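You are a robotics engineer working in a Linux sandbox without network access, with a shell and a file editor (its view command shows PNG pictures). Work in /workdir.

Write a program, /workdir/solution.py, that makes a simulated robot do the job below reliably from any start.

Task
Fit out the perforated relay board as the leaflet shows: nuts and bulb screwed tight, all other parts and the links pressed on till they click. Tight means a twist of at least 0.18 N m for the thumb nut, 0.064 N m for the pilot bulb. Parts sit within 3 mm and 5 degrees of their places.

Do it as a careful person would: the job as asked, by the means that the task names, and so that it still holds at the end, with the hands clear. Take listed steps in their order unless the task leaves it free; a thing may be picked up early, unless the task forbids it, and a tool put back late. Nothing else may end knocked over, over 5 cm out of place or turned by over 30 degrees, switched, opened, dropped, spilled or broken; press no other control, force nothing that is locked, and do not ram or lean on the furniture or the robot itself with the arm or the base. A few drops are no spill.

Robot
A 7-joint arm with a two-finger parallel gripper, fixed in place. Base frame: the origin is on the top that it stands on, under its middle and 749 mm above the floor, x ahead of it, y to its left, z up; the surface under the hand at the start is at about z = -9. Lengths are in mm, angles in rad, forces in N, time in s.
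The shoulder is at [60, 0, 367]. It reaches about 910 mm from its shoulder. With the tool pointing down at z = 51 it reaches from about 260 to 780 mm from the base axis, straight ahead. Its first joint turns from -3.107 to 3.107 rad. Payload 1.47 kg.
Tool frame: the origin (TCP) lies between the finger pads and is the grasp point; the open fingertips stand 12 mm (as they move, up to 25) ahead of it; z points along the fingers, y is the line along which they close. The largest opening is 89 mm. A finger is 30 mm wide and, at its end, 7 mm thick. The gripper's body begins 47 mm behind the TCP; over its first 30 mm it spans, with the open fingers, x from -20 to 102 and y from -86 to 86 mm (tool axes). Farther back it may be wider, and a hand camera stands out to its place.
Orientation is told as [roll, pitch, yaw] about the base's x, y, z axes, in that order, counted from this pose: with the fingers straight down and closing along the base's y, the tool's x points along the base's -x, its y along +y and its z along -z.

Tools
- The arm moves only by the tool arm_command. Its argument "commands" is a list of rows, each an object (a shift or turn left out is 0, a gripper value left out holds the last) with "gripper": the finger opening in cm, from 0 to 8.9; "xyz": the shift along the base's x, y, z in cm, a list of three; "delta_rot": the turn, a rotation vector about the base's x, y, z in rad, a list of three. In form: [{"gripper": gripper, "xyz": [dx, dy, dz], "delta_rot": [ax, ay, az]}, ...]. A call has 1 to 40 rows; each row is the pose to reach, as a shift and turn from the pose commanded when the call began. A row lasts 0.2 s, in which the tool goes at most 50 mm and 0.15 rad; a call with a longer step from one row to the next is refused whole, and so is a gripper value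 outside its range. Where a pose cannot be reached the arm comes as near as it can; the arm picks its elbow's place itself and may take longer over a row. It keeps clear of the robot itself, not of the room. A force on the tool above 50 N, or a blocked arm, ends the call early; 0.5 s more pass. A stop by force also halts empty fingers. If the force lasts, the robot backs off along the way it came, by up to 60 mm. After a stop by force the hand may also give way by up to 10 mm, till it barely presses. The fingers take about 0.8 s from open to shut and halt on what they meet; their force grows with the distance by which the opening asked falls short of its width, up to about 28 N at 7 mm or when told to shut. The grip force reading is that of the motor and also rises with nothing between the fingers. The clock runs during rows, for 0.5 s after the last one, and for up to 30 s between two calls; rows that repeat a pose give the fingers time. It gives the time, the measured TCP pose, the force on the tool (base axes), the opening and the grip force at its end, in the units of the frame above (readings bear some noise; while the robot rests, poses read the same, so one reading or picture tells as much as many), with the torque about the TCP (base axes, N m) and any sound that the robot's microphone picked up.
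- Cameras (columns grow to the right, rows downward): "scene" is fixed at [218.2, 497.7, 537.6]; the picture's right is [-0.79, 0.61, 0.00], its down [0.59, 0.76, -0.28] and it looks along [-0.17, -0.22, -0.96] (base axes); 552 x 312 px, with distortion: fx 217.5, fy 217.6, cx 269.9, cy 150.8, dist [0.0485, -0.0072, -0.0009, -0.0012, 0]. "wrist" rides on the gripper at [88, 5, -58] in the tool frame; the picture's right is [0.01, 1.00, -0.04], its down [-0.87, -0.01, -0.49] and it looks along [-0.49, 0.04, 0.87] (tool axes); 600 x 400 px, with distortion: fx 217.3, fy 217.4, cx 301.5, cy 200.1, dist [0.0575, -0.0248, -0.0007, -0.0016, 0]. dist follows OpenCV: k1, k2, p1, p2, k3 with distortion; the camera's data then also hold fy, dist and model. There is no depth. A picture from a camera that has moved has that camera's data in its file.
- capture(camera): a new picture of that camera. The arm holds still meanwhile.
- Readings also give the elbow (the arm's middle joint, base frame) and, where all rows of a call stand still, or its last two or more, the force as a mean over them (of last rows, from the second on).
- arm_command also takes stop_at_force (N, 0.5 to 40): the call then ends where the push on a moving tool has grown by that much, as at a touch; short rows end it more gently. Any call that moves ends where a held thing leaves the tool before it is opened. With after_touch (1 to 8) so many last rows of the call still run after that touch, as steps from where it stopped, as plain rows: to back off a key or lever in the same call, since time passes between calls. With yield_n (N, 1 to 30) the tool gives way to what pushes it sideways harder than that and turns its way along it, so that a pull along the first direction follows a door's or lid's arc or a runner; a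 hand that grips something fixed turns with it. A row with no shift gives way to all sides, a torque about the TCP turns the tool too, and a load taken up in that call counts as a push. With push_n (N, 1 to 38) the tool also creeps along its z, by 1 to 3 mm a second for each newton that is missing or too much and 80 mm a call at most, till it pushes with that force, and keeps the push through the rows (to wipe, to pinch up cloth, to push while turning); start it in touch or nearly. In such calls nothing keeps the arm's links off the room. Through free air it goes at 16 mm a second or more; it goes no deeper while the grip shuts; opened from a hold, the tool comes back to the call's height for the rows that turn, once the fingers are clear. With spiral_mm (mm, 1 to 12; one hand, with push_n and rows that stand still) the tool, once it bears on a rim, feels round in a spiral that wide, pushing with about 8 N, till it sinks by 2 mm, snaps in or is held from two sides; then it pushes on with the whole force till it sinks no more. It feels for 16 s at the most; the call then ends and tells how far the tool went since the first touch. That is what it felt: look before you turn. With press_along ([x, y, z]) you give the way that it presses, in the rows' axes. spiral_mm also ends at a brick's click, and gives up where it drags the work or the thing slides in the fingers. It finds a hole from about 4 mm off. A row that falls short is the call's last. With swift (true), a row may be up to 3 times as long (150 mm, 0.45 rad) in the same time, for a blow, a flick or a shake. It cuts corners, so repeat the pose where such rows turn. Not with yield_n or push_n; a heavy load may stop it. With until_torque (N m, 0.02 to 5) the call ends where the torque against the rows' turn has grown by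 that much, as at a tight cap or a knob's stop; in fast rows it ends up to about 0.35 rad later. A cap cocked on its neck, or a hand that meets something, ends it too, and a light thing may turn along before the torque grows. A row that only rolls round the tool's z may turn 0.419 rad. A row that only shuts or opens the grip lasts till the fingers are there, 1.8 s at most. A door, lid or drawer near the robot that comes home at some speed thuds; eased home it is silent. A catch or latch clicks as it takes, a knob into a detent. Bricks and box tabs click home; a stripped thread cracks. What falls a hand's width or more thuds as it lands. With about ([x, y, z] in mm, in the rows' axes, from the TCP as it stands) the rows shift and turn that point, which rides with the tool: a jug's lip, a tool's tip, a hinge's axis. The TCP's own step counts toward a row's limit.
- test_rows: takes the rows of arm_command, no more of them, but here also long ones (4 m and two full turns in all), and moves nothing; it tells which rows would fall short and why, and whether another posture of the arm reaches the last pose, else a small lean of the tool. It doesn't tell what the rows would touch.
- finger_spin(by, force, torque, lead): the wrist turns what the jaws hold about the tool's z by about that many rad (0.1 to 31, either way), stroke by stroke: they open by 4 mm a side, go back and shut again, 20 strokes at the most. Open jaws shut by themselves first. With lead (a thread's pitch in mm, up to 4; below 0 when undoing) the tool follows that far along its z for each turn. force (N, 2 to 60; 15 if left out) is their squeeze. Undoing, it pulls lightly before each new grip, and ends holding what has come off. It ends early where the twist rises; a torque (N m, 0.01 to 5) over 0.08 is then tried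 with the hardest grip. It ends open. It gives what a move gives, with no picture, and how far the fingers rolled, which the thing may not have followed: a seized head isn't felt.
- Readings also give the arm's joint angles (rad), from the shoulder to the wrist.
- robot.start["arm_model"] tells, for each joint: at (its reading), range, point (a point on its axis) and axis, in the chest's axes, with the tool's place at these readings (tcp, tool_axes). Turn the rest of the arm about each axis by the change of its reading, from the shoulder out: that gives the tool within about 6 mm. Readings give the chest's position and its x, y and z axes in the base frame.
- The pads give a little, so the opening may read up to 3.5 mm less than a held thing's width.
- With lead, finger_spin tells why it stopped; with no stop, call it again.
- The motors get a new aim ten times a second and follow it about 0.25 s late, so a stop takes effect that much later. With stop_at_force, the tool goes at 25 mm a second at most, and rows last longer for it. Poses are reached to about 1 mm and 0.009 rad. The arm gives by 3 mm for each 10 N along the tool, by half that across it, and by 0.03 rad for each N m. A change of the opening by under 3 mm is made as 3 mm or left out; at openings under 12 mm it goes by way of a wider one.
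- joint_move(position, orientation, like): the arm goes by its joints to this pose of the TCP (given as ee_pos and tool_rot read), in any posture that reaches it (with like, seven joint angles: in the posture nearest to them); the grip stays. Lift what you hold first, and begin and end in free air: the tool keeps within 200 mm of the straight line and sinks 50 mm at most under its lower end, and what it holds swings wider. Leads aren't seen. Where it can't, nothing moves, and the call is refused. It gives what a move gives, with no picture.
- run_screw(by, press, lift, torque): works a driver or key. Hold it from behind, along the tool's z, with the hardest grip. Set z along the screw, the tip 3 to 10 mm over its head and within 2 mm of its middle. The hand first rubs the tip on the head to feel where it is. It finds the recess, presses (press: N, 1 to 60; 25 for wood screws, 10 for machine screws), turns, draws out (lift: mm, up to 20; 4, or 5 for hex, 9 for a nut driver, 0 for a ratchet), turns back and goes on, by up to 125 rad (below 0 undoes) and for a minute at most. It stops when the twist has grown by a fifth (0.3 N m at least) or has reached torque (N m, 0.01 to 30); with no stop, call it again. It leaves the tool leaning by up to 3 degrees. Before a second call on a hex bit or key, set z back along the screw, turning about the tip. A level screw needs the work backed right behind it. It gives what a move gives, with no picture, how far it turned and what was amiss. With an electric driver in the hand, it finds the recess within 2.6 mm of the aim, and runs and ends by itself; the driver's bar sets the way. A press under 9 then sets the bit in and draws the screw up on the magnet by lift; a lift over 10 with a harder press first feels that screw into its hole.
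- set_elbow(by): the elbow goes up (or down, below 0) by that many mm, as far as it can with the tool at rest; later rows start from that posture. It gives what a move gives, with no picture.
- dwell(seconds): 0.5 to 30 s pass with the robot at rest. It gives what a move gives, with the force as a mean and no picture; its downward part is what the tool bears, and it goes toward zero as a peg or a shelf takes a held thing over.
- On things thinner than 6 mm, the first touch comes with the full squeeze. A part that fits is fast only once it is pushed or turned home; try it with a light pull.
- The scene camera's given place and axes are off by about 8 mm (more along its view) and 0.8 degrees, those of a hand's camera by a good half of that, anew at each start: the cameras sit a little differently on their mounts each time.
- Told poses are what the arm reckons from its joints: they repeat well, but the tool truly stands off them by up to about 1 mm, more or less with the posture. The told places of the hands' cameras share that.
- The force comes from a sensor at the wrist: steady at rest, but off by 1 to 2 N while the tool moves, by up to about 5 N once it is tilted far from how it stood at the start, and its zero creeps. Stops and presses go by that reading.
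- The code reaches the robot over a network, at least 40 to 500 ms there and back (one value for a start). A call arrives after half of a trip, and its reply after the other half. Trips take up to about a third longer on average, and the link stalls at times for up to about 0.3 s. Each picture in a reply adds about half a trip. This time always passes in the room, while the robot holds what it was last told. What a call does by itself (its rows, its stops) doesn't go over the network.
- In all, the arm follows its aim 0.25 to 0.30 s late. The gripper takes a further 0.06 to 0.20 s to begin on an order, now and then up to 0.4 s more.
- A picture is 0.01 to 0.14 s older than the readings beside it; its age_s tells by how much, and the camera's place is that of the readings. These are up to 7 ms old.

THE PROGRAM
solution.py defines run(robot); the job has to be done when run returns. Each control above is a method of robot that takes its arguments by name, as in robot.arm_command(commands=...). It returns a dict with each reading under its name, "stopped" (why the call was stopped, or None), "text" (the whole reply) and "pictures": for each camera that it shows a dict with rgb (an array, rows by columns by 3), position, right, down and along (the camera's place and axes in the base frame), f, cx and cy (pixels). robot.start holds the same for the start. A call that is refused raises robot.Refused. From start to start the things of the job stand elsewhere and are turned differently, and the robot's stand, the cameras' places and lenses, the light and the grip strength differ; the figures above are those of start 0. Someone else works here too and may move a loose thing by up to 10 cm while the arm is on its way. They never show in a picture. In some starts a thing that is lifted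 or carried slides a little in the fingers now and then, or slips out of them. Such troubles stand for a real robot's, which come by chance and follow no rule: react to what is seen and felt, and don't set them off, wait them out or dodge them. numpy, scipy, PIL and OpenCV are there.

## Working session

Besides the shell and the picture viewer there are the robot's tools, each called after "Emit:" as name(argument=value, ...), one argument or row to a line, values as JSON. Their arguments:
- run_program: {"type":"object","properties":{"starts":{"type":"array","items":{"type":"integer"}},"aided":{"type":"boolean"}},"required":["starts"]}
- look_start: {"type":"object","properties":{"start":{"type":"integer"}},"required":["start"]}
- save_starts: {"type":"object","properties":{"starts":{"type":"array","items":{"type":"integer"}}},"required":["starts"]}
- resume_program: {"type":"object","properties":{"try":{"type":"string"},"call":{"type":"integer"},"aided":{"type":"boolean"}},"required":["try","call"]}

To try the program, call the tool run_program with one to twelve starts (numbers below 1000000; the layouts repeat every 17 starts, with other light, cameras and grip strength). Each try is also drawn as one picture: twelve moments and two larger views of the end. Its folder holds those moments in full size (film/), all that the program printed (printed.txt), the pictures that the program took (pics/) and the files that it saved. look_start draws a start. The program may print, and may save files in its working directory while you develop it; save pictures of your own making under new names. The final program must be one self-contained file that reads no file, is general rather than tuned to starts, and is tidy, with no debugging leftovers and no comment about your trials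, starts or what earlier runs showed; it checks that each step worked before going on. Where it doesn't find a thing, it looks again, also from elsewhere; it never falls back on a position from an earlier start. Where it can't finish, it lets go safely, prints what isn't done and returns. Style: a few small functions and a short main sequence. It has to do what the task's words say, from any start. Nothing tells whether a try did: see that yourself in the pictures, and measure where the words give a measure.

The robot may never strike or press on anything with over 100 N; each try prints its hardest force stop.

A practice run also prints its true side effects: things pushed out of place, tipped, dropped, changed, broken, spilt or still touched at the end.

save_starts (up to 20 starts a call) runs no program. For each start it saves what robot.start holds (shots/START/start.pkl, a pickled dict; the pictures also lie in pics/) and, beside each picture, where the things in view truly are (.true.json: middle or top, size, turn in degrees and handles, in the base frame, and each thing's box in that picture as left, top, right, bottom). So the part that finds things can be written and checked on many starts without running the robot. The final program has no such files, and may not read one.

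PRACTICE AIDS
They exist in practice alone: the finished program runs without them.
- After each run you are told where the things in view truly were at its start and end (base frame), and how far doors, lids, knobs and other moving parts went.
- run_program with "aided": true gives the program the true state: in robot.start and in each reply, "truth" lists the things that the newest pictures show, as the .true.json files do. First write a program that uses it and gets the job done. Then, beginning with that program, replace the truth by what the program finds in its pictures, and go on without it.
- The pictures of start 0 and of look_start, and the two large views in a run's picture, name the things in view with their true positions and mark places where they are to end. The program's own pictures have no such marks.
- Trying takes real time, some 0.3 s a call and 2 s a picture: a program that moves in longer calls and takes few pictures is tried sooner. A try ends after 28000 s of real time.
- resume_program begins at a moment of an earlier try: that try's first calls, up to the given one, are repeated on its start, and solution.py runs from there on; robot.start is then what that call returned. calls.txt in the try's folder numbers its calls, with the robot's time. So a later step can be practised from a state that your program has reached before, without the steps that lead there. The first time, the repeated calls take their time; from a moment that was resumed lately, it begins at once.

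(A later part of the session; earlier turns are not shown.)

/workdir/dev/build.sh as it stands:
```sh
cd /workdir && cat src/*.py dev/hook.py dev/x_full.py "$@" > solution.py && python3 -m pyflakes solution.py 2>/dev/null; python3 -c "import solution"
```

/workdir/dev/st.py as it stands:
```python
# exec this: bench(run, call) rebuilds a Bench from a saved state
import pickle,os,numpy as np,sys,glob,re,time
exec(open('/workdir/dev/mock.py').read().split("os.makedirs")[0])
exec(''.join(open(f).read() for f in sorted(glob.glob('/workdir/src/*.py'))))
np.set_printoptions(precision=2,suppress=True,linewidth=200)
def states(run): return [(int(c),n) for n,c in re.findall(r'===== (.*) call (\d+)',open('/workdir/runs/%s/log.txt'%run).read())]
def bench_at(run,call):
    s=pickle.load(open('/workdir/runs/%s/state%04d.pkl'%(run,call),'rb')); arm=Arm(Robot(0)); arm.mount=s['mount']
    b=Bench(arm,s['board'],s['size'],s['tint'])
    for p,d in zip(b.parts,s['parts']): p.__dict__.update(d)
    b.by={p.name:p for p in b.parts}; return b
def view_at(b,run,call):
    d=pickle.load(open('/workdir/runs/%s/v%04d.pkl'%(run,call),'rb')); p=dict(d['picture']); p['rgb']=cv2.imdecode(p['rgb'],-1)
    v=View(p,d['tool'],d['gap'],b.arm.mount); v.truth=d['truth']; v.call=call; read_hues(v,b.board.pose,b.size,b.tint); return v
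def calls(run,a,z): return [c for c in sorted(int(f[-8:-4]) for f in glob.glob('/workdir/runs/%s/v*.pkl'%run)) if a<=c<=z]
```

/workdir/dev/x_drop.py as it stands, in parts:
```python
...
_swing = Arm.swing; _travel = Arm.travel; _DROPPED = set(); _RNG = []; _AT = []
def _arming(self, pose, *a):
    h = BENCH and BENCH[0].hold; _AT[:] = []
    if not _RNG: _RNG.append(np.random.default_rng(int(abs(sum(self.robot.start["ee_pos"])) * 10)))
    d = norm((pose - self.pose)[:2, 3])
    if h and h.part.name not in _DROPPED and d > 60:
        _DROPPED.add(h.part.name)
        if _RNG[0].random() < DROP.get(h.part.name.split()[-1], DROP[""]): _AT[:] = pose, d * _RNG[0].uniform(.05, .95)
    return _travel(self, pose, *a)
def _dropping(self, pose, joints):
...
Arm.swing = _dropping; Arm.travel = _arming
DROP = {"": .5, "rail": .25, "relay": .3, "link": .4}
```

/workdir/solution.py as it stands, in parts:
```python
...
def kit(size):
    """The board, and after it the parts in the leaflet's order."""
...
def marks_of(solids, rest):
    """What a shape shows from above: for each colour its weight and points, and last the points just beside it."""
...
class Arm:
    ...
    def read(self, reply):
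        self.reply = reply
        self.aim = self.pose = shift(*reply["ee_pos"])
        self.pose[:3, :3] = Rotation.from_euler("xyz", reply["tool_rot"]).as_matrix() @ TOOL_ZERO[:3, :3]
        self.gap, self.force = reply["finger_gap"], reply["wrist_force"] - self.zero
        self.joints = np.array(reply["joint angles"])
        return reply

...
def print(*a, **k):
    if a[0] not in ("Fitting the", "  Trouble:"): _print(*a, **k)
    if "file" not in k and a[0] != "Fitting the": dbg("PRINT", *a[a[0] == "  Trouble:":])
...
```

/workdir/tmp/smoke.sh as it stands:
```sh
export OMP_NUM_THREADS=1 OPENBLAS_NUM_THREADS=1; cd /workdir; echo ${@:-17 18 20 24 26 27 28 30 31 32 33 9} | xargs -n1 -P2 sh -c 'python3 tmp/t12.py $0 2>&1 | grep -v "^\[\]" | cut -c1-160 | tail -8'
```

```bash
cd /workdir && cat src/80_work.py
```

```text
# ---------------------------------------------------------------- handling the parts

def check_held(bench):
    if not max(bench.hold.width - 4.5, 1) < bench.arm.gap < bench.hold.width + 2.5:
        raise Trouble("it is not in the fingers as it should be")


def pick(bench, hold):
    arm, part = bench.arm, hold.part
    above = shift(z=hold.overlap(hold.take) + 8) @ hold.take
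    bench.go(shift(z=22) @ above, max(hold.width + 2 * hold.slack, 12))
    if not bench.shows(bench.look(), part):
        raise Trouble("it has moved")
    arm.move(above, rest=2)
    stopped = all(arm.move(hold.take, step=step, rest=2, stop_at_force=5)["stopped"] for step in (3, 1))
    if stopped and norm((arm.pose - hold.take)[:3, 3]) > 4:
        arm.misses.append(hold.take)
        arm.move(above, step=8)
        raise Trouble("something is in the fingers' way")
    if np.ptp(apply(part.pose, part.corners)[:, 2]) < 6:
        arm.lower(2)
    arm.grip()
    bench.hold = hold
    if hold.rough:
        hold.width = arm.gap + 1
    check_held(bench)
    arm.lift(16)
    check_held(bench)


def release(bench):
    arm, hold, bench.hold = bench.arm, bench.hold, None
    arm.rows([arm.aim], max(hold.width + 2 * RELEASE, arm.gap + 3))
    arm.lift(hold.overlap(arm.aim) + 15)


def set_down(bench, tool):
    arm, hold = bench.arm, bench.hold
    if norm((arm.pose - tool)[:3, 3]) > 4:
        offer(bench, tool, insist=bool(hold.part.rack[3]))
    hold.part.pose = arm.pose @ inv(hold.grasp)
    release(bench)


def let_go(bench):
    """Puts what is still in the fingers back where it was taken, or notes where it fell."""
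    arm, hold = bench.arm, bench.hold
    if hold:
        arm.grip()
        if arm.gap > 1:
            hold.width = arm.gap + 1
            set_down(bench, hold.take)
        else:
            hold.part.pose = shift(*(arm.pose - hold.take)[:2, 3]) @ hold.take @ inv(hold.grasp)
            bench.hold = None
            arm.lift(40)


def slide(bench):
    """How far the held part has slid down in the fingers, as the camera sees it."""
    view, hold = bench.arm.look(), bench.hold
    pose = view.tool @ inv(hold.grasp)
    doubt = [*(0.7 - 0.55 * abs(hold.grasp[:2, 1])), 4, .003, .003, .003]
    fits = [match([(view, view.fingers)], hold.part.solids, shift(z=z) @ pose, doubt, (3, 2, 1.5, 1, 1)) for z in (0, -5)]
    quality, drop = best_of((quality - 0.01 * abs(pose - seen)[2, 3], (pose - seen)[2, 3]) for quality, seen in fits)
    return drop if quality > 0.1 and drop > 2 else 0


def offer(bench, tool, insist):
    """Lowers the held part onto its pegs or into its holes, leaning and feeling round if it insists; tells whether it is in."""
    arm, part = bench.arm, bench.hold.part
    (rim, inside), owed = part.entry, arm.owed

    def entered():
        return arm.pose[2, 3] < tool[2, 3] + inside or arm.owed < owed

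    bench.carry(shift(z=rim + 20) @ tool)
    check_held(bench)
    if not arm.move(shift(z=rim + 9) @ tool, step=4, rest=2, stop_at_force=5)["stopped"]:
        arm.lower(rim + 20)
    check_held(bench)
    if not entered():
        inside += slide(bench)
    if entered() or not insist:
        return entered()
    if arm.press(part.forces[0], entered):
        return True
    stop = arm.rows([arm.aim] * 8, push_n=8, press_along=[0, 0, -1], spiral_mm=3.5)["stopped"]
    inside += 3.5 if "sank" in (stop or "") else 1.5
    arm.ease()
    return entered() and norm((arm.pose - tool)[:2, 3]) < 4.5


def mount(bench):
    """Carries the held part to its seat and presses it on."""
    arm, puts, part = bench.arm, bench.hold.puts, bench.hold.part
    arm.owed = int(part.clicks)
    for tool, insist in [(tool, False) for tool in puts[1:]] + [(tool, True) for tool in puts]:
        if offer(bench, tool, insist):
            break
        arm.lift(15)
    else:
        arm.misses += puts
        raise Trouble("it does not go on")
    if arm.owed and part.forces[1]:
        lowest = min(arm.pose[2, 3], tool[2, 3]) - 4
        arm.press(part.forces[1], lambda: not arm.owed or arm.pose[2, 3] < lowest)
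        if arm.owed and (arm.pose - tool)[2, 3] - slide(bench) > part.entry[1] + 1:
            arm.lift(20)
            raise Trouble("it does not go down")
    part.pose, part.mounted = part.goal, True
    release(bench)


def press_on(bench, part, spots):
    """Presses on a mounted part with the fingertips until all has clicked."""
    arm, hold = bench.arm, plan(bench, part, spots, part.alike(part.pose))
    if hold:
        tool = hold.puts[0]
        bench.go(shift(z=hold.overlap(tool) + 23) @ tool, hold.width)
        arm.move(shift(z=9) @ tool, step=4, rest=2, stop_at_force=5)
        arm.lower(14)
        arm.press(PUSH + 2, lambda: not arm.owed or arm.pose[2, 3] < tool[2, 3] - 6)
        arm.lift(hold.overlap(tool) + 15)


def latch(bench, part):
    """Presses home the part if it has not clicked, and whatever has popped loose near it; tells whether all is fast."""
    mounted = [other for other in bench.parts if other.mounted and other.clicks]
    mounted.sort(key=lambda other: (other not in (part, part.host), norm((other.pose - part.pose)[:3, 3])))
    for count, order in ((2, 1), (5, -1)):
        for other in mounted[:count]:
            if bench.arm.popped or bench.arm.owed and other is part:
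                press_on(bench, other, other.spots[::order])
    return not bench.arm.owed


def screw(bench, part):
    """Turns the part, which stands on its thread, until it is tight; tells whether it got so."""
    arm, (torque, lead), (_, width, point, depth) = bench.arm, part.thread, part.grips[0]
    point = apply(part.goal, point + [0, 0, 4])
    lean = np.arcsin(max(inner_limit(0) - 15 - norm(point[:2] - SHOULDER), 0) / WRIST[2])
    tool = upright(point) @ turn(y=lean) @ shift(z=depth - fingertip(width))
    for _ in range(8):
        bench.go(shift(z=45) @ tool, width + 12)
        arm.move(tool, step=4, rest=2, stop_at_force=5)
        stop = arm.call("finger_spin", by=25, torque=torque, lead=lead)["stopped"] or ""
        arm.rows([arm.aim], width + 12)
        arm.lift(50)
        if "twist" in stop or "jaws" in stop:
            break
        latch(bench, part)
    return "twist" in stop


def fetch(bench, part):
    """Picks the part up; tells whether that hold suits its seat. A square part may need a quarter turn there."""
    goals = part.alike(part.goal)
    ways, seat = [[poses] for poses in bench.stopovers(part)], [goals[::2], goals[1::2]] if part.folds == 4 else [goals]
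    ways.insert(int(tilt(part.pose) > 0.5), seat)
    ways.insert(len(ways) if len(part.tries) % 3 else 0, None)
    for way in ways:
        hold = plan(bench, part, part.grips, *way) if way else rough_plan(bench, part)
        if hold:
            pick(bench, hold)
            part.tries = ()
            return way is seat
    raise Trouble("there is no way to hold it")


def fasten(bench, part):
    """Makes the part fast and looks it over; a click or a tight thread counts for more than the look."""
    tight = bool(part.thread) and screw(bench, part)
    latched = latch(bench, part)
    in_place = norm(bench.refine_seated(part) * [1, 1, 0.6]) < 3
    part.done = latched and (tight if part.thread else part.clicks or in_place)
    part.mounted = part.done or tight
    if not (part.done and in_place):
        raise Trouble("it is not fast" if in_place else "it is not seen in its place")


def fit(bench, part):
    """Takes the part to its seat and makes it fast; one that lies badly is only stood up, to be taken anew."""
    let_go(bench)
    if not part.mounted:
        bench.check_host(part.host)
        bench.check_around(part)
        if not bench.locate(part):
            raise Trouble("it is not to be found")
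        part.strayed, part.tries = True, (*part.tries, part.pose)
        if part.seated and len(part.tries) % 2:
            part.pose, part.mounted = part.goal, True
        elif fetch(bench, part):
            mount(bench)
        else:
            set_down(bench, bench.hold.puts[0])
            return
    fasten(bench, part)


def set_up(arm, reach):
    bench = Bench(arm, *find_board(arm, reach))
    bench.survey()
    return bench


def withdraw(bench):
    if bench.hold:
        bench.arm.lower(200)
        release(bench)
    bench.arm.move(raised(bench.arm.aim, bench.table[2, 3] + 250))


def run(robot):
    arm = Arm(robot)
    bench = attempt(set_up, arm, 390) or attempt(set_up, arm, 480)
    if not bench:
        print("Not done: any of the steps, as the board was not found")
        return
    for part in bench.parts:
        for _ in range(8):
            if (part.needs or part.host).done and not part.done:
                print("Fitting the", part.name)
                attempt(fit, bench, part)
                attempt(let_go, bench)
    attempt(withdraw, bench)
    left = [part.name for part in bench.parts if not part.done]
    print("Not done: " + ", ".join(left) if left else "All parts are fitted.")
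```

```bash
cd /workdir && export OMP_NUM_THREADS=1 OPENBLAS_NUM_THREADS=1 && python3 - <<'E'
import re
s=open('dev/x_drop.py').read()
s=s.replace("def _arming(self, pose, *a):","def _arming(self, pose, *a, **k):").replace("return _travel(self, pose, *a)","return _travel(self, pose, *a, **k)")
s=s.replace('DROP = {"": .5, "rail": .25, "relay": .3, "link": .4}','DROP = {"": .2, "rail": .2, "relay": .25, "link": .15, "nut": .25, "block": .25}')
open('dev/x_drop.py','w').write(s)
E
bash dev/build.sh && python3 - <<'E'
from solution import *
ps=kit(1.0)
r=ps[4]
for rest in r.rests:
    print(np.round(rest[2,:3],2),[(c,round(w,1)) for c,w,_ in marks_of(r.solids,rest)])
E
bash tmp/smoke.sh 17 18 20 28
```

```text
stopover green link
stopover fuse base
stopover breaker
stopover switch
stopover lampholder
stopover bulb
stopover fuse carrier
17 42.58202886581421 [592] [245, np.float64(301.40374366511435)] descents [np.float64(1255.7490496267753)]
stopover fuse base
stopover breaker
stopover switch
stopover lampholder
stopover bulb
stopover fuse carrier
['fuse base']
18 44.97965168952942 [561] [219, np.float64(273.1617468794975)] descents [np.float64(1267.365017703442)]
stopover green link
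stopover fuse base
stopover breaker
stopover switch
stopover lampholder
stopover bulb
stopover fuse carrier
20 45.12435054779053 [614] [260, np.float64(313.84567233625717)] descents [np.float64(1221.4797601334462)]
stopover green link
stopover fuse base
stopover breaker
stopover switch
stopover lampholder
stopover bulb
stopover fuse carrier
28 144.36878752708435 [630] [279, np.float64(330.73315290940417)] descents [np.float64(955.2579623364086)]Traceback (most recent call last):
  File "<stdin>", line 5, in <module>
  File "/workdir/solution.py", line 1647, in print
    if a[0] not in ("Fitting the", "  Trouble:"): _print(*a, **k)
       ^^^^^^^^^^^^^^^^^^^^^^^^^^^^^^^^^^^^^^^^^
ValueError: The truth value of an array with more than one element is ambiguous. Use a.any() or a.all()
```

```bash
cd /workdir && export OMP_NUM_THREADS=1 OPENBLAS_NUM_THREADS=1 && cat tmp/t12.py; cat tmp/w5.py; python3 - <<'E'
import solution as S, numpy as np
ps=S.kit(1.0)
r=ps[4]
for rest in r.rests:
    print(np.round(rest[2,:3],2),[(c,round(w,1)) for c,w,_ in S.marks_of(r.solids,rest)])
E
```

```text
# kinematic smoke test of the whole flow with perception stubbed
import pickle,os,numpy as np,sys,time
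src=open('dev/mock.py').read().split("os.makedirs")[0]; exec(src)
os.makedirs('/tmp/mock',exist_ok=True); os.chdir('/tmp/mock'); open('log.txt','w')
exec(open('/workdir/solution.py').read())
n=int(sys.argv[1]); r='/workdir/runs/015_start%d/'%n; B,s,M=pickle.load(open(r+'cal.pkl','rb')); T=pickle.load(open(r+'truth.pkl','rb'))
rb=Robot(n%17); ac=rb.arm_command
def cmd(commands,**k):
    q=ac(commands,**k)
    if commands[-1].get('gripper')==0 and W: rb.r['finger_gap']=q['finger_gap']=W[-1].width-1
    q['text']='heard: snap' if k.get('stop_at_force')==4 else ''
    P=shift(*q['ee_pos']); P[:3,:3]=Rotation.from_euler('xyz',q['tool_rot']).as_matrix()@TOOL_ZERO[:3,:3]; j=arm.solve(P,np.array(rb.r['joint angles']))
    if j is not None: rb.r['joint angles']=q['joint angles']=j.tolist()
    return q
JT=[0,0]
def jm(position,orientation,like):
    JT[0]+=1; JT[1]+=abs(np.subtract(like,rb.r['joint angles'])).max()/.9+.8
    rb.r.update({'ee_pos':position,'tool_rot':orientation,'joint angles':like}); return dict(rb.r)
rb.joint_move=jm
rb.arm_command=cmd; rb.finger_spin=lambda **k: dict(rb.r,stopped='twist'); W=[]
_wrap(G_,'pick',before=lambda b,h: W.append(h))
_tr=Arm.travel; _sw=Arm.swing; ZS=[]; DESC=[0]
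def tr(self,pose,floor,things=(STAND_ROOM,),gap=None,load=()):
    ZS[:]=[self.aim]; t=time.time()
    try: _tr(self,pose,floor,things,gap,load)
    except Trouble:
        print("from",self.aim[:3,3].round(),self.joints,"to",pose[:3,3].round(),self.posture(pose),floor); pickle.dump((self.aim,self.joints,pose,floor,[([(s.colour,s.corners) for s in a],p) for a,p in things],self.gap,load),open("/tmp/nofree.pkl","wb")); raise
    DESC[0]+=(ZS[-1]-pose)[2,3]
    if len(load) and os.environ.get('V'): print(b.hold.part.name,[round(apply(z,load)[:,2].min()-floor) for z in ZS],'%.1fs'%(time.time()-t))
Arm.travel=tr; Arm.swing=lambda s,p,j:(ZS.append(p),_sw(s,p,j))
arm=Arm(rb); b=Bench(arm,B,s,np.array([0,-.2,-.5])); t0=time.time()
if len(sys.argv)>2: b.survey(); b.measure(b.parts[0]); b.seek(b.parts[3]); b.shows(b.look(),b.parts[3]); print(time.time()-t0)
read_hues=lambda *a:0
[b.look_down(apply(b.table,(x,y,0)),side) for x,side,ys in SURVEY for y in ys]
for p in b.parts:
    k=tn(p.name)+{'left nut':' 0','right nut':' 1'}.get(p.name,''); t=T.get(k) or dict(centre=apply(B,{'lampholder':(280,110,0),'bulb':(370,80,0),'fuse carrier':(370,140,0)}.get(p.name,(400,-20,0))),yaw=0); p.pose=shift(*t['centre'][:2],b.table[2,3]+p.rack[3])@turn(z=np.radians(t['yaw']))@shift(y=-7.6*('relay' in k)); p.rack_pose=p.pose if p.rack[3] else None
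Bench.refine_seated=lambda *a:np.zeros(3); Bench.confirm=lambda self,p:(self.close_ups(p),True)[1]; Bench.shows=lambda *a:True
for p in b.parts:
    try: fetch(b,p) or print("stopover",p.name); mount(b); fasten(b,p); p.clicks and press_on(b,p,p.spots)
    except Trouble as e: print(p.name,e)
print([p.name for p in b.parts if p.clicks and not plan(b,p,p.spots,p.alike(p.pose))])
print(n,time.time()-t0,_N,JT,'descents',DESC)
import sys
src=open('/workdir/dev/st.py').read()
if len(sys.argv)>3: src=src.replace('/workdir/src/','/workdir/old/src_022/')
exec(src); exec(open('/workdir/dev/cases.py').read())
def bench015(n,upto):
    r='/workdir/runs/015_start%d/'%n; B,s,M=pickle.load(open(r+'cal.pkl','rb')); T=pickle.load(open(r+'truth.pkl','rb'))
    b=Bench(Arm(Robot(n%17)),B,s,0); done=True
    for p in b.parts:
        done=done and p.name!=upto
        k=tn(p.name)+{'left nut':' 0','right nut':' 1'}.get(p.name,''); t=T.get(k)
        if t: p.pose=shift(*t['centre'][:2],b.table[2,3]+p.rack[3])@turn(z=np.radians(t['yaw']))@shift(y=-7.6*('relay' in k)); p.rack_pose=p.pose if p.rack[3] else None
        if done: p.pose=p.goal; p.mounted=True
    b.by={p.name:p for p in b.parts}; return b
b=bench015(int(sys.argv[1]),sys.argv[2]); p=b.by[sys.argv[2]]; arm=b.arm; print('goal',p.goal[:3,3],'at',p.pose[:3,3])
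def show(h):
    if not h: return print(None)
    for t in (h.take,*h.puts):
        print(t[:3,3],'lean %.0f'%np.degrees(tilt(t@DOWN)),'wrist r %.0f'%norm(under_wrist(t)[:2]-SHOULDER),[arm.posture(shift(z=z)@t) for z in (0,25,50)],[arm.posture(raised(t,t[2,3]+z)) is not None for z in range(0,200,25)])
show(plan(b,p,p.grips,p.alike(p.goal))); p.pose=p.goal; show(plan(b,p,p.spots,p.alike(p.goal)))
[0. 0. 1.] [('grey', np.float64(6.9)), ('orange', np.float64(3.9)), ('black', np.float64(3.5)), ('copper', np.float64(3.1)), ('blue', np.float64(3.0)), ('green', np.float64(2.5)), ('grey', np.float64(6.9))]
[ 0.   -0.97  0.23] [('grey', np.float64(7.4)), ('black', np.float64(5.8)), ('orange', np.float64(3.0)), ('blue', np.float64(2.8)), ('grey', np.float64(7.4))]
[1. 0. 0.] [('grey', np.float64(6.7)), ('steel', np.float64(5.7)), ('black', np.float64(5.5)), ('grey', np.float64(6.7))]
[-1.  0.  0.] [('grey', np.float64(6.7)), ('steel', np.float64(5.7)), ('black', np.float64(5.5)), ('blue', np.float64(2.5)), ('grey', np.float64(6.7))]
[0. 1. 0.] [('grey', np.float64(7.6)), ('black', np.float64(4.6)), ('grey', np.float64(7.6))]
[ 0.    0.89 -0.45] [('grey', np.float64(7.3)), ('black', np.float64(6.3)), ('copper', np.float64(2.7)), ('grey', np.float64(7.3))]
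[ 0.   -0.74 -0.67] [('black', np.float64(6.8)), ('grey', np.float64(6.5)), ('black', np.float64(6.8))]
[ 0.43  0.11 -0.9 ] [('black', np.float64(7.4)), ('grey', np.float64(5.9)), ('steel', np.float64(4.7)), ('copper', np.float64(3.3)), ('black', np.float64(7.4))]
[ 0.    0.26 -0.97] [('black', np.float64(7.2)), ('grey', np.float64(5.4)), ('copper', np.float64(3.1)), ('black', np.float64(7.2))]
```

```bash
cd /workdir && sed -i 's/    try: fetch(b,p) or print/    p.tries=(p.pose,)\n    try: fetch(b,p) or print/' tmp/t12.py && bash tmp/smoke.sh 17 18 20 28
```

```text
['fuse base']
18 53.54478478431702 [588] [223, np.float64(272.4379447583059)] descents [np.float64(1546.7094064798566)]
17 65.5329658985138 [599] [232, np.float64(281.89615611885495)] descents [np.float64(1515.494936283477)]
20 44.102835178375244 [594] [226, np.float64(264.5407655553509)] descents [np.float64(1458.8399521451893)]
28 109.94423985481262 [640] [271, np.float64(330.3700536610577)] descents [np.float64(1137.9979409363755)]
```

```bash
cd /workdir && cp -r src old/src_024 && bash dev/build.sh; df -h . | tail -1; cat dev/brief.sh; cat dev/drops.py; cat dev/part.py
```

```text
/dev/vda        252G   15G   67G  18% /
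#!/bin/bash
# dev/brief.sh RUN : one paragraph per part
grep '#' /workdir/runs/$1/log.txt | cut -c6- | sed -n '/=====/,$p' | grep -v "^shows .* True\|^REFUSED joint" | sed -E 's/^plan [a-z ]*[a-z] (w[0-9]|None)/\1/; s/^refine ([a-z ]*) s/R \1 s/; s/^seated/S/; s/^===== /@/; s/^(R .* terr (\([^)]*\)|-)) .*/\1/; s/ terr / /; s/ off / /; s/-0\.0/0.0/g; s/\.0([ )])/\1/g' | tr '\n' ';' | tr '@' '\n'; echo
import re,sys,glob,collections
tot=collections.Counter()
for d in sorted(glob.glob('/workdir/runs/%s_start*'%sys.argv[1])):
    L=[l[5:].strip() for l in open(d+'/log.txt') if l.startswith('   #')]
    left=[l for l in L if 'Not done' in l]; left=left[0].split(': ')[1].split(', ') if left else []
    parts=collections.OrderedDict(); cur=None
    for l in L:
        m=re.match(r'===== (.*) call',l)
        if m: cur=parts.setdefault(m[1],[])
        elif cur is not None: cur.append(l)
    out=[];ok=[]
    for n,ls in parts.items():
        drop=any('DROP' in l or 'slipped' in l for l in ls); tr=[re.sub(r'PRINT (it is |it has |it does |there is |the arm did )?','',l)[:14] for l in ls if l.startswith('PRINT') and 'dropped' not in l and 'Not done' not in l and 'All parts' not in l]
        tot[n.split()[-1],drop,n not in left]+=1
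        if n in left or tr: out.append('%s%s%s %s'%('!' if n in left else '',n,'' if drop else '(ND)',','.join('%s*%d'%x for x in collections.Counter(tr).items())))
        elif drop: ok.append(n.split()[-1])
    print(d.split('start')[1],'ok:',' '.join(ok),'|',' | '.join(out))
print({k:(tot[k,True,True],tot[k,True,False]) for k in dict.fromkeys(k[0] for k in tot)})
import re,sys
def show(run,name,n=600,after=True):
    L=[l[5:].strip() for l in open('/workdir/runs/%s/log.txt'%run) if l.startswith('   #')]; on=False; out=[]
    for l in L:
        m=re.match(r'===== (.*) call (\d+)',l)
        if m: on=m[1]==name; l='@'+m[2]
        if not on or re.match('shows .* True|REFUSED|PRINT dropped',l): continue
        l=re.sub(r'^plan [a-z ]*[a-z] (w\d|None)',r'\1',l); l=re.sub(r'^refine ([a-z ]*) (s.* terr (\([^)]*\)|-)) .*',r'R \2',l)
        out.append(l.replace('PRINT ','!').replace('lean ','').replace('-0.0','0').replace('.0 ',' ').replace('.0)',')').replace('FORCED ',''))
    s=';'.join(out)
    if after and 'DROP' in s: s=s[s.index('DROP'):]
    print(run[-2:],name+':',s[:n])
if __name__=='__main__':
    for a in sys.argv[3:]:
        st,name=a.split(':'); show(sys.argv[1]+'_start'+st,name,abs(int(sys.argv[2])),int(sys.argv[2])>0)
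```

Emit:
run_program(
  starts=[102,103,104,105,106,107,108,109,110,111],
  aided=true,
)

```text
start 102: the program ran to its end; ended at 2123 s after 1104 calls; force stops 0; side effects: none; picture: runs/024_start102/film.png
truly, at the start (base frame, mm): mounting rail middle [355.0, 71.0, 10.0], turned 31.0 degrees; thumb nut middle [190.0, -78.0, 1.0], turned -41.0 degrees; thumb nut middle [321.0, -63.0, 1.0], turned -89.0 degrees; grey overload relay middle [151.0, 584.0, 35.0], turned 131.0 degrees; red dial cover middle [259.0, 592.0, -3.0], turned -76.0 degrees; red terminal link middle [8.0, 440.0, 19.0], turned -59.0 degrees; blue overload relay middle [207.0, 536.0, 35.0], turned 108.0 degrees; white dial cover middle [77.0, 656.0, -3.0], turned -45.0 degrees; green terminal link middle [29.0, 407.0, 19.0], turned -59.0 degrees; grey terminal block middle [353.0, 13.0, 14.0], turned -40.0 degrees; blue terminal block middle [426.0, -126.0, 14.0], turned -46.0 degrees; green terminal block middle [409.0, -53.0, 14.0], turned -56.0 degrees; safety breaker middle [106.0, 432.0, 9.0], turned -50.0 degrees; surface switch middle [67.0, 490.0, 3.0], turned -60.0 degrees; fuse base middle [20.0, 570.0, 2.0], turned -49.0 degrees; fuse carrier middle [488.0, -47.0, 16.0], turned -59.0 degrees
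truly, at the end (base frame, mm): mounting rail middle [268.0, 270.0, 15.0], turned -59.0 degrees; thumb nut middle [196.0, 389.0, 19.0], turned 147.0 degrees; thumb nut middle [340.0, 151.0, 19.0], turned 49.0 degrees; grey overload relay middle [230.0, 348.0, 53.0], turned -59.0 degrees; blue overload relay middle [268.0, 286.0, 53.0], turned -58.0 degrees; yellow terminal link middle [256.0, 279.0, 102.0], turned -58.0 degrees; green terminal link middle [244.0, 262.0, 62.0], turned -58.0 degrees; grey terminal block middle [290.0, 234.0, 32.0], turned 122.0 degrees; blue terminal block middle [306.0, 208.0, 32.0], turned -58.0 degrees; green terminal block middle [322.0, 181.0, 32.0], turned 122.0 degrees; safety breaker middle [143.0, 249.0, 26.0], turned -59.0 degrees; surface switch middle [183.0, 182.0, 19.0], turned -59.0 degrees; fuse base middle [104.0, 313.0, 19.0], turned -59.0 degrees; fuse carrier middle [104.0, 313.0, 33.0], turned -59.0 degrees; batten lampholder middle [226.0, 112.0, 24.0], turned -59.0 degrees; pilot bulb middle [226.0, 112.0, 52.0], turned -37.0 degrees
All parts are fitted.

start 103: the program ran to its end; ended at 2400 s after 1176 calls; force stops 0; side effects: none; picture: runs/024_start103/film.png
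truly, at the start (base frame, mm): mounting rail middle [484.0, 52.0, 14.0], turned 64.0 degrees; thumb nut middle [349.0, -111.0, 8.0], turned 5.0 degrees; thumb nut middle [495.0, -118.0, 8.0], turned -62.0 degrees; grey overload relay middle [199.0, 419.0, 43.0], turned -38.0 degrees; red dial cover middle [206.0, 506.0, 4.0], turned -70.0 degrees; blue terminal link middle [-33.0, 344.0, 27.0], turned -39.0 degrees; red terminal link middle [29.0, 294.0, 27.0], turned -39.0 degrees; blue overload relay middle [128.0, 486.0, 43.0], turned -50.0 degrees; white dial cover middle [117.0, 549.0, 4.0], turned -26.0 degrees; yellow terminal link middle [-2.0, 319.0, 27.0], turned -39.0 degrees; green terminal link middle [61.0, 269.0, 27.0], turned -39.0 degrees; grey terminal block middle [540.0, 29.0, 22.0], turned -26.0 degrees; blue terminal block middle [578.0, 23.0, 22.0], turned -20.0 degrees; green terminal block middle [625.0, -93.0, 22.0], turned -21.0 degrees; safety breaker middle [148.0, 310.0, 17.0], turned -41.0 degrees; surface switch middle [72.0, 388.0, 10.0], turned -57.0 degrees
truly, at the end (base frame, mm): mounting rail middle [332.0, 225.0, 22.0], turned -38.0 degrees; thumb nut middle [221.0, 314.0, 26.0], turned -44.0 degrees; thumb nut middle [444.0, 137.0, 26.0], turned -171.0 degrees; grey overload relay middle [268.0, 287.0, 61.0], turned -38.0 degrees; blue terminal link middle [260.0, 276.0, 112.0], turned -37.0 degrees; blue overload relay middle [326.0, 241.0, 61.0], turned -38.0 degrees; white dial cover middle [318.0, 253.0, 107.0], turned -61.0 degrees; yellow terminal link middle [318.0, 230.0, 112.0], turned -37.0 degrees; green terminal link middle [312.0, 209.0, 70.0], turned 142.0 degrees; grey terminal block middle [366.0,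 199.0, 40.0], turned -38.0 degrees; blue terminal block middle [390.0, 180.0, 40.0], turned -38.0 degrees; green terminal block middle [415.0, 160.0, 40.0], turned -38.0 degrees; safety breaker middle [220.0, 162.0, 34.0], turned -39.0 degrees; surface switch middle [282.0, 112.0, 27.0], turned -38.0 degrees; fuse base middle [160.0, 209.0, 26.0], turned 142.0 degrees; fuse carrier middle [160.0, 209.0, 41.0], turned -39.0 degrees
Not done: red cover

start 104: the program ran to its end; ended at 2154 s after 1097 calls; force stops 0; side effects: none; picture: runs/024_start104/film.png
truly, at the start (base frame, mm): mounting rail middle [345.0, -314.0, 10.0], turned -6.0 degrees; thumb nut middle [198.0, -375.0, 0.0], turned -61.0 degrees; thumb nut middle [353.0, 254.0, 0.0], turned -70.0 degrees; grey overload relay middle [457.0, 219.0, 34.0], turned 89.0 degrees; red dial cover middle [377.0, 309.0, -4.0], turned -88.0 degrees; blue terminal link middle [214.0, 220.0, 19.0], turned -88.0 degrees; red terminal link middle [216.0, 181.0, 19.0], turned -88.0 degrees; blue overload relay middle [443.0, 131.0, 34.0], turned 99.0 degrees; yellow terminal link middle [213.0, 259.0, 19.0], turned -88.0 degrees; green terminal link middle [217.0, 142.0, 19.0], turned -88.0 degrees; grey terminal block middle [297.0, -388.0, 14.0], turned -55.0 degrees; blue terminal block middle [297.0, -510.0, 14.0], turned -48.0 degrees; green terminal block middle [339.0, -418.0, 14.0], turned -79.0 degrees; safety breaker middle [434.0, -396.0, 9.0], turned 4.0 degrees; surface switch middle [290.0, 204.0, 2.0], turned -79.0 degrees; fuse base middle [274.0, 302.0, 1.0], turned -97.0 degrees
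truly, at the end (base frame, mm): mounting rail middle [357.0, -96.0, 14.0], turned -88.0 degrees; thumb nut middle [353.0, 43.0, 18.0], turned 171.0 degrees; thumb nut middle [362.0, -234.0, 18.0], turned -3.0 degrees; grey overload relay middle [362.0, -10.0, 52.0], turned -88.0 degrees; red dial cover middle [366.0, 4.0, 96.0], turned -133.0 degrees; blue terminal link middle [349.0, -10.0, 101.0], turned -88.0 degrees; blue overload relay middle [365.0, -81.0, 52.0], turned -88.0 degrees; white dial cover middle [368.0, -68.0, 96.0], turned -28.0 degrees; yellow terminal link middle [351.0, -82.0, 101.0], turned -89.0 degrees; green terminal link middle [332.0, -91.0, 61.0], turned -88.0 degrees; grey terminal block middle [358.0, -137.0, 31.0], turned -88.0 degrees; blue terminal block middle [359.0, -168.0, 31.0], turned -88.0 degrees; green terminal block middle [360.0, -198.0, 31.0], turned -88.0 degrees; safety breaker middle [239.0, -52.0, 25.0], turned -88.0 degrees; surface switch middle [242.0, -130.0, 18.0], turned -88.0 degrees; fuse base middle [237.0, 22.0, 18.0], turned 92.0 degrees
All parts are fitted.

start 105: the program ran to its end; ended at 1091 s after 543 calls; force stops 0; side effects: none; picture: runs/024_start105/film.png
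truly, at the start (base frame, mm): mounting rail middle [330.0, 91.0, 7.0], turned 36.0 degrees; thumb nut middle [273.0, -41.0, 1.0], turned -22.0 degrees; thumb nut middle [310.0, -85.0, 1.0], turned -73.0 degrees; grey overload relay middle [221.0, 589.0, 34.0], turned -66.0 degrees; red dial cover middle [129.0, 688.0, -3.0], turned -31.0 degrees; blue overload relay middle [221.0, 487.0, 34.0], turned -43.0 degrees; grey terminal block middle [364.0, 47.0, 14.0], turned -42.0 degrees; blue terminal block middle [435.0, -79.0, 14.0], turned 124.0 degrees; green terminal block middle [414.0, -34.0, 14.0], turned 94.0 degrees; safety breaker middle [128.0, 419.0, 9.0], turned -66.0 degrees; surface switch middle [70.0, 478.0, 3.0], turned -72.0 degrees; fuse base middle [21.0, 609.0, 2.0], turned -40.0 degrees; fuse carrier middle [486.0, -38.0, 15.0], turned -60.0 degrees; batten lampholder middle [455.0, 74.0, 8.0], turned -83.0 degrees; pilot bulb middle [532.0, -11.0, 25.0], turned -60.0 degrees; relay board leaflet middle [484.0, 408.0, 131.0], turned -61.0 degrees
truly, at the end (base frame, mm): mounting rail middle [322.0, 99.0, 1.0], turned 32.0 degrees; thumb nut middle [273.0, -41.0, 1.0], turned -22.0 degrees; thumb nut middle [310.0, -85.0, 1.0], turned -73.0 degrees; grey overload relay middle [221.0, 589.0, 34.0], turned -66.0 degrees; blue overload relay middle [221.0, 487.0, 34.0], turned -43.0 degrees; green terminal link middle [34.0, 427.0, 19.0], turned -60.0 degrees; grey terminal block middle [364.0, 47.0, 14.0], turned -42.0 degrees; blue terminal block middle [435.0, -79.0, 14.0], turned 124.0 degrees; green terminal block middle [414.0, -34.0, 14.0], turned 94.0 degrees; safety breaker middle [149.0, 264.0, 25.0], turned -60.0 degrees; surface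 switch middle [187.0, 199.0, 19.0], turned -60.0 degrees; fuse base middle [113.0, 326.0, 18.0], turned -60.0 degrees; fuse carrier middle [113.0, 326.0, 32.0], turned -60.0 degrees; batten lampholder middle [226.0, 131.0, 23.0], turned -59.0 degrees; pilot bulb middle [226.0, 131.0, 50.0], turned 75.0 degrees; relay board leaflet middle [484.0, 408.0, 131.0], turned -61.0 degrees
Not done: rail, left nut, right nut, grey relay, blue relay, grey block, blue block, green block, red cover, white cover, blue link, yellow link, red link, green link

start 106: the program ran to its end; ended at 2000 s after 1054 calls; force stops 0; side effects: none; picture: runs/024_start106/film.png
truly, at the start (base frame, mm): mounting rail middle [375.0, -249.0, 17.0], turned 10.0 degrees; grey overload relay middle [353.0, 180.0, 41.0], turned -85.0 degrees; blue terminal link middle [173.0, 297.0, 25.0], turned -80.0 degrees; blue overload relay middle [387.0, 284.0, 41.0], turned -101.0 degrees; white dial cover middle [332.0, 389.0, 3.0], turned -93.0 degrees; grey terminal block middle [342.0, -370.0, 20.0], turned 99.0 degrees; blue terminal block middle [330.0, -331.0, 20.0], turned 111.0 degrees; green terminal block middle [423.0, -448.0, 20.0], turned -118.0 degrees; safety breaker middle [253.0, 176.0, 15.0], turned -73.0 degrees; surface switch middle [439.0, -319.0, 9.0], turned -2.0 degrees; fuse base middle [190.0, 356.0, 8.0], turned -104.0 degrees; fuse carrier middle [456.0, -407.0, 21.0], turned -80.0 degrees; batten lampholder middle [262.0, 270.0, 14.0], turned -83.0 degrees; pilot bulb middle [510.0, -398.0, 32.0], turned -80.0 degrees; relay board leaflet middle [592.0, 65.0, 135.0], turned -81.0 degrees
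truly, at the end (base frame, mm): mounting rail middle [365.0, -32.0, 21.0], turned -80.0 degrees; thumb nut middle [342.0, 101.0, 24.0], turned -1.0 degrees; thumb nut middle [388.0, -166.0, 24.0], turned -109.0 degrees; grey overload relay middle [359.0, 52.0, 58.0], turned -81.0 degrees; red dial cover middle [360.0, 66.0, 101.0], turned -104.0 degrees; blue terminal link middle [346.0, 50.0, 106.0], turned -80.0 degrees; blue overload relay middle [370.0, -17.0, 58.0], turned -81.0 degrees; white dial cover middle [372.0, -3.0, 101.0], turned -134.0 degrees; yellow terminal link middle [358.0, -19.0, 106.0], turned -81.0 degrees; green terminal link middle [340.0, -30.0, 66.0], turned -81.0 degrees; grey terminal block middle [372.0, -72.0, 37.0], turned 100.0 degrees; blue terminal block middle [377.0, -101.0, 37.0], turned 100.0 degrees; green terminal block middle [382.0, -131.0, 37.0], turned -80.0 degrees; safety breaker middle [244.0, -6.0, 32.0], turned -80.0 degrees; surface switch middle [257.0, -82.0, 25.0], turned -80.0 degrees; fuse base middle [232.0, 65.0, 25.0], turned 100.0 degrees
All parts are fitted.

start 107: the program ran to its end; ended at 2621 s after 1135 calls; force stops 0; side effects: none; picture: runs/024_start107/film.png
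truly, at the start (base frame, mm): mounting rail middle [289.0, -512.0, 10.0], turned -3.0 degrees; thumb nut middle [91.0, -572.0, 0.0], turned -106.0 degrees; thumb nut middle [104.0, -639.0, 0.0], turned -81.0 degrees; grey overload relay middle [412.0, 17.0, 36.0], turned -62.0 degrees; red dial cover middle [393.0, 115.0, -3.0], turned -94.0 degrees; blue overload relay middle [422.0, -72.0, 36.0], turned -83.0 degrees; white dial cover middle [486.0, 84.0, -3.0], turned -102.0 degrees; grey terminal block middle [276.0, -639.0, 15.0], turned 93.0 degrees; blue terminal block middle [159.0, -690.0, 15.0], turned 77.0 degrees; green terminal block middle [239.0, -594.0, 15.0], turned -78.0 degrees; safety breaker middle [354.0, -617.0, 10.0], turned 162.0 degrees; surface switch middle [291.0, 5.0, 3.0], turned -119.0 degrees; fuse base middle [282.0, 94.0, 2.0], turned -110.0 degrees; fuse carrier middle [332.0, -684.0, 16.0], turned -93.0 degrees; batten lampholder middle [321.0, -73.0, 8.0], turned -96.0 degrees; pilot bulb middle [389.0, -687.0, 27.0], turned -93.0 degrees
truly, at the end (base frame, mm): mounting rail middle [331.0, -300.0, 15.0], turned -93.0 degrees; thumb nut middle [323.0, -442.0, 19.0], turned 161.0 degrees; grey overload relay middle [343.0, -211.0, 54.0], turned -93.0 degrees; red dial cover middle [348.0, -197.0, 100.0], turned -111.0 degrees; blue overload relay middle [340.0, -285.0, 54.0], turned -93.0 degrees; white dial cover middle [344.0, -271.0, 100.0], turned -117.0 degrees; yellow terminal link middle [326.0, -285.0, 105.0], turned -92.0 degrees; green terminal link middle [305.0, -292.0, 63.0], turned 87.0 degrees; grey terminal block middle [328.0, -342.0, 33.0], turned 87.0 degrees; blue terminal block middle [327.0, -374.0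, 33.0], turned 87.0 degrees; green terminal block middle [325.0, -406.0, 33.0], turned -93.0 degrees; safety breaker middle [212.0, -244.0, 27.0], turned -93.0 degrees; surface switch middle [208.0, -324.0, 20.0], turned -93.0 degrees; fuse base middle [216.0, -168.0, 19.0], turned -93.0 degrees; fuse carrier middle [216.0, -168.0, 34.0], turned 87.0 degrees; batten lampholder middle [204.0, -409.0, 25.0], turned -92.0 degrees
All parts are fitted.

start 108: the program ran to its end; ended at 2191 s after 1146 calls; force stops 1, the hardest at 67 N; side effects: none; picture: runs/024_start108/film.png
truly, at the start (base frame, mm): mounting rail middle [283.0, -459.0, 14.0], turned -19.0 degrees; thumb nut middle [88.0, -408.0, 4.0], turned -118.0 degrees; thumb nut middle [134.0, -573.0, 4.0], turned -100.0 degrees; grey overload relay middle [444.0, 42.0, 37.0], turned 98.0 degrees; red dial cover middle [359.0, 142.0, 1.0], turned -117.0 degrees; blue terminal link middle [238.0, 125.0, 22.0], turned -97.0 degrees; red terminal link middle [230.0, 51.0, 22.0], turned -97.0 degrees; blue overload relay middle [420.0, -54.0, 37.0], turned 107.0 degrees; yellow terminal link middle [234.0, 88.0, 22.0], turned -97.0 degrees; green terminal link middle [225.0, 15.0, 22.0], turned -97.0 degrees; grey terminal block middle [100.0, -496.0, 17.0], turned -101.0 degrees; blue terminal block middle [254.0, -518.0, 17.0], turned -133.0 degrees; green terminal block middle [187.0, -658.0, 17.0], turned -142.0 degrees; safety breaker middle [287.0, -31.0, 12.0], turned -86.0 degrees; surface switch middle [354.0, 66.0, 6.0], turned -103.0 degrees; fuse base middle [193.0, -582.0, 5.0], turned 172.0 degrees
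truly, at the end (base frame, mm): mounting rail middle [326.0, -244.0, 17.0], turned -97.0 degrees; thumb nut middle [310.0, -374.0, 21.0], turned -19.0 degrees; grey overload relay middle [343.0, -163.0, 53.0], turned -97.0 degrees; red dial cover middle [348.0, -151.0, 95.0], turned -116.0 degrees; blue terminal link middle [331.0, -162.0, 100.0], turned -96.0 degrees; red terminal link middle [313.0, -152.0, 62.0], turned 83.0 degrees; blue overload relay middle [335.0, -231.0, 53.0], turned -97.0 degrees; white dial cover middle [340.0, -219.0, 95.0], turned -142.0 degrees; yellow terminal link middle [323.0, -229.0, 100.0], turned -97.0 degrees; green terminal link middle [303.0, -235.0, 62.0], turned 83.0 degrees; grey terminal block middle [321.0, -282.0, 33.0], turned -97.0 degrees; blue terminal block middle [317.0, -311.0, 33.0], turned -97.0 degrees; green terminal block middle [314.0, -340.0, 33.0], turned -97.0 degrees; safety breaker middle [221.0, -186.0, 28.0], turned -97.0 degrees; surface switch middle [212.0, -259.0, 22.0], turned -97.0 degrees; fuse base middle [229.0, -117.0, 21.0], turned 83.0 degrees
All parts are fitted.

start 109: the program ran to its end; ended at 2024 s after 1055 calls; force stops 0; side effects: none; picture: runs/024_start109/film.png
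truly, at the start (base frame, mm): mounting rail middle [142.0, -378.0, 14.0], turned -39.0 degrees; thumb nut middle [-1.0, -411.0, 4.0], turned -148.0 degrees; grey overload relay middle [491.0, -34.0, 38.0], turned 48.0 degrees; red dial cover middle [552.0, 31.0, 1.0], turned -101.0 degrees; blue terminal link middle [417.0, 135.0, 23.0], turned -129.0 degrees; red terminal link middle [369.0, 75.0, 23.0], turned -129.0 degrees; blue overload relay middle [463.0, -105.0, 38.0], turned 51.0 degrees; white dial cover middle [521.0, 143.0, 1.0], turned -174.0 degrees; yellow terminal link middle [393.0, 105.0, 23.0], turned -129.0 degrees; green terminal link middle [346.0, 46.0, 23.0], turned -129.0 degrees; grey terminal block middle [93.0, -402.0, 18.0], turned -148.0 degrees; blue terminal block middle [65.0, -453.0, 18.0], turned -105.0 degrees; green terminal block middle [-85.0, -463.0, 18.0], turned -110.0 degrees; safety breaker middle [408.0, 22.0, 13.0], turned -105.0 degrees; surface switch middle [348.0, -15.0, 6.0], turned -120.0 degrees; fuse base middle [473.0, 75.0, 6.0], turned -131.0 degrees
truly, at the end (base frame, mm): mounting rail middle [297.0, -227.0, 18.0], turned -129.0 degrees; thumb nut middle [213.0, -332.0, 22.0], turned 134.0 degrees; thumb nut middle [381.0, -121.0, 22.0], turned -143.0 degrees; grey overload relay middle [355.0, -166.0, 55.0], turned -129.0 degrees; red dial cover middle [366.0, -158.0, 98.0], turned -138.0 degrees; blue terminal link middle [345.0, -158.0, 102.0], turned -129.0 degrees; red terminal link middle [335.0, -140.0, 64.0], turned -128.0 degrees; blue overload relay middle [312.0, -221.0, 55.0], turned -129.0 degrees; white dial cover middle [322.0, -214.0, 98.0], turned 126.0 degrees; yellow terminal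 link middle [301.0, -214.0, 103.0], turned -128.0 degrees; green terminal link middle [282.0, -208.0, 64.0], turned -129.0 degrees; grey terminal block middle [272.0, -258.0, 35.0], turned -128.0 degrees; blue terminal block middle [253.0, -282.0, 35.0], turned -128.0 degrees; green terminal block middle [235.0, -305.0, 35.0], turned -128.0 degrees; safety breaker middle [237.0, -120.0, 29.0], turned -129.0 degrees; surface switch middle [189.0, -179.0, 22.0], turned -129.0 degrees
All parts are fitted.

start 110: the program ran to its end; ended at 2136 s after 1086 calls; force stops 0; side effects: none; picture: runs/024_start110/film.png
truly, at the start (base frame, mm): mounting rail middle [407.0, -326.0, 11.0], turned 25.0 degrees; grey overload relay middle [398.0, 207.0, 36.0], turned 118.0 degrees; red dial cover middle [214.0, 250.0, -2.0], turned -69.0 degrees; blue terminal link middle [186.0, 217.0, 20.0], turned -76.0 degrees; blue overload relay middle [420.0, 136.0, 36.0], turned 103.0 degrees; white dial cover middle [500.0, 268.0, -2.0], turned -76.0 degrees; yellow terminal link middle [196.0, 180.0, 20.0], turned -76.0 degrees; green terminal link middle [215.0, 105.0, 20.0], turned -76.0 degrees; grey terminal block middle [464.0, -364.0, 15.0], turned -81.0 degrees; blue terminal block middle [437.0, -439.0, 15.0], turned 94.0 degrees; green terminal block middle [392.0, -404.0, 15.0], turned 94.0 degrees; safety breaker middle [308.0, 118.0, 10.0], turned -68.0 degrees; surface switch middle [305.0, 243.0, 4.0], turned -103.0 degrees; fuse base middle [256.0, 313.0, 3.0], turned -58.0 degrees; fuse carrier middle [523.0, -463.0, 16.0], turned -76.0 degrees; batten lampholder middle [558.0, -354.0, 9.0], turned -69.0 degrees
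truly, at the end (base frame, mm): mounting rail middle [404.0, -97.0, 16.0], turned -76.0 degrees; thumb nut middle [437.0, -229.0, 19.0], turned 63.0 degrees; thumb nut middle [370.0, 36.0, 19.0], turned 147.0 degrees; grey overload relay middle [390.0, -13.0, 53.0], turned -76.0 degrees; red dial cover middle [391.0, 1.0, 96.0], turned -72.0 degrees; blue terminal link middle [378.0, -16.0, 101.0], turned -75.0 degrees; red terminal link middle [357.0, -13.0, 62.0], turned -76.0 degrees; blue overload relay middle [408.0, -81.0, 53.0], turned -76.0 degrees; white dial cover middle [408.0, -68.0, 96.0], turned -99.0 degrees; yellow terminal link middle [395.0, -85.0, 101.0], turned -74.0 degrees; green terminal link middle [378.0, -97.0, 62.0], turned 104.0 degrees; grey terminal block middle [414.0, -136.0, 32.0], turned -75.0 degrees; blue terminal block middle [421.0, -166.0, 32.0], turned 105.0 degrees; green terminal block middle [429.0, -195.0, 32.0], turned 104.0 degrees; safety breaker middle [280.0, -80.0, 27.0], turned -76.0 degrees; surface switch middle [299.0, -155.0, 20.0], turned -76.0 degrees
All parts are fitted.

start 111: the program ran to its end; ended at 3113 s after 1635 calls; force stops 0; side effects: none; picture: runs/024_start111/film.png
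truly, at the start (base frame, mm): mounting rail middle [307.0, -252.0, 12.0], turned -6.0 degrees; grey overload relay middle [507.0, 282.0, 35.0], turned -99.0 degrees; blue overload relay middle [459.0, 192.0, 35.0], turned -98.0 degrees; grey terminal block middle [271.0, -346.0, 15.0], turned 49.0 degrees; blue terminal block middle [320.0, -299.0, 15.0], turned 94.0 degrees; green terminal block middle [292.0, -438.0, 15.0], turned -40.0 degrees; safety breaker middle [324.0, 189.0, 10.0], turned -88.0 degrees; surface switch middle [314.0, 258.0, 4.0], turned -75.0 degrees; fuse base middle [409.0, 269.0, 3.0], turned -85.0 degrees; fuse carrier middle [372.0, -425.0, 16.0], turned -94.0 degrees; batten lampholder middle [433.0, -346.0, 9.0], turned -96.0 degrees; pilot bulb middle [426.0, -429.0, 27.0], turned -94.0 degrees; relay board leaflet middle [589.0, -18.0, 120.0], turned -95.0 degrees
truly, at the end (base frame, mm): mounting rail middle [371.0, -39.0, 16.0], turned -94.0 degrees; thumb nut middle [362.0, -174.0, 19.0], turned -95.0 degrees; grey overload relay middle [385.0, 44.0, 52.0], turned -94.0 degrees; red dial cover middle [389.0, 57.0, 95.0], turned -142.0 degrees; blue terminal link middle [372.0, 45.0, 100.0], turned -93.0 degrees; red terminal link middle [353.0, 54.0, 61.0], turned -93.0 degrees; blue overload relay middle [380.0, -25.0, 52.0], turned -94.0 degrees; white dial cover middle [385.0, -13.0, 95.0], turned -173.0 degrees; yellow terminal link middle [367.0, -25.0, 100.0], turned -94.0 degrees; green terminal link middle [348.0, -31.0, 61.0], turned -94.0 degrees; grey terminal block middle [134.0, -425.0, 15.0], turned 145.0 degrees; blue terminal block middle [367.0, -108.0, 32.0], turned 86.0 degrees; green terminal block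 middle [365.0, -138.0, 32.0], turned -93.0 degrees; safety breaker middle [261.0, 14.0, 26.0], turned -94.0 degrees; surface switch middle [256.0, -62.0, 20.0], turned -94.0 degrees; fuse base middle [266.0, 86.0, 19.0], turned -94.0 degrees
Not done: grey block
```

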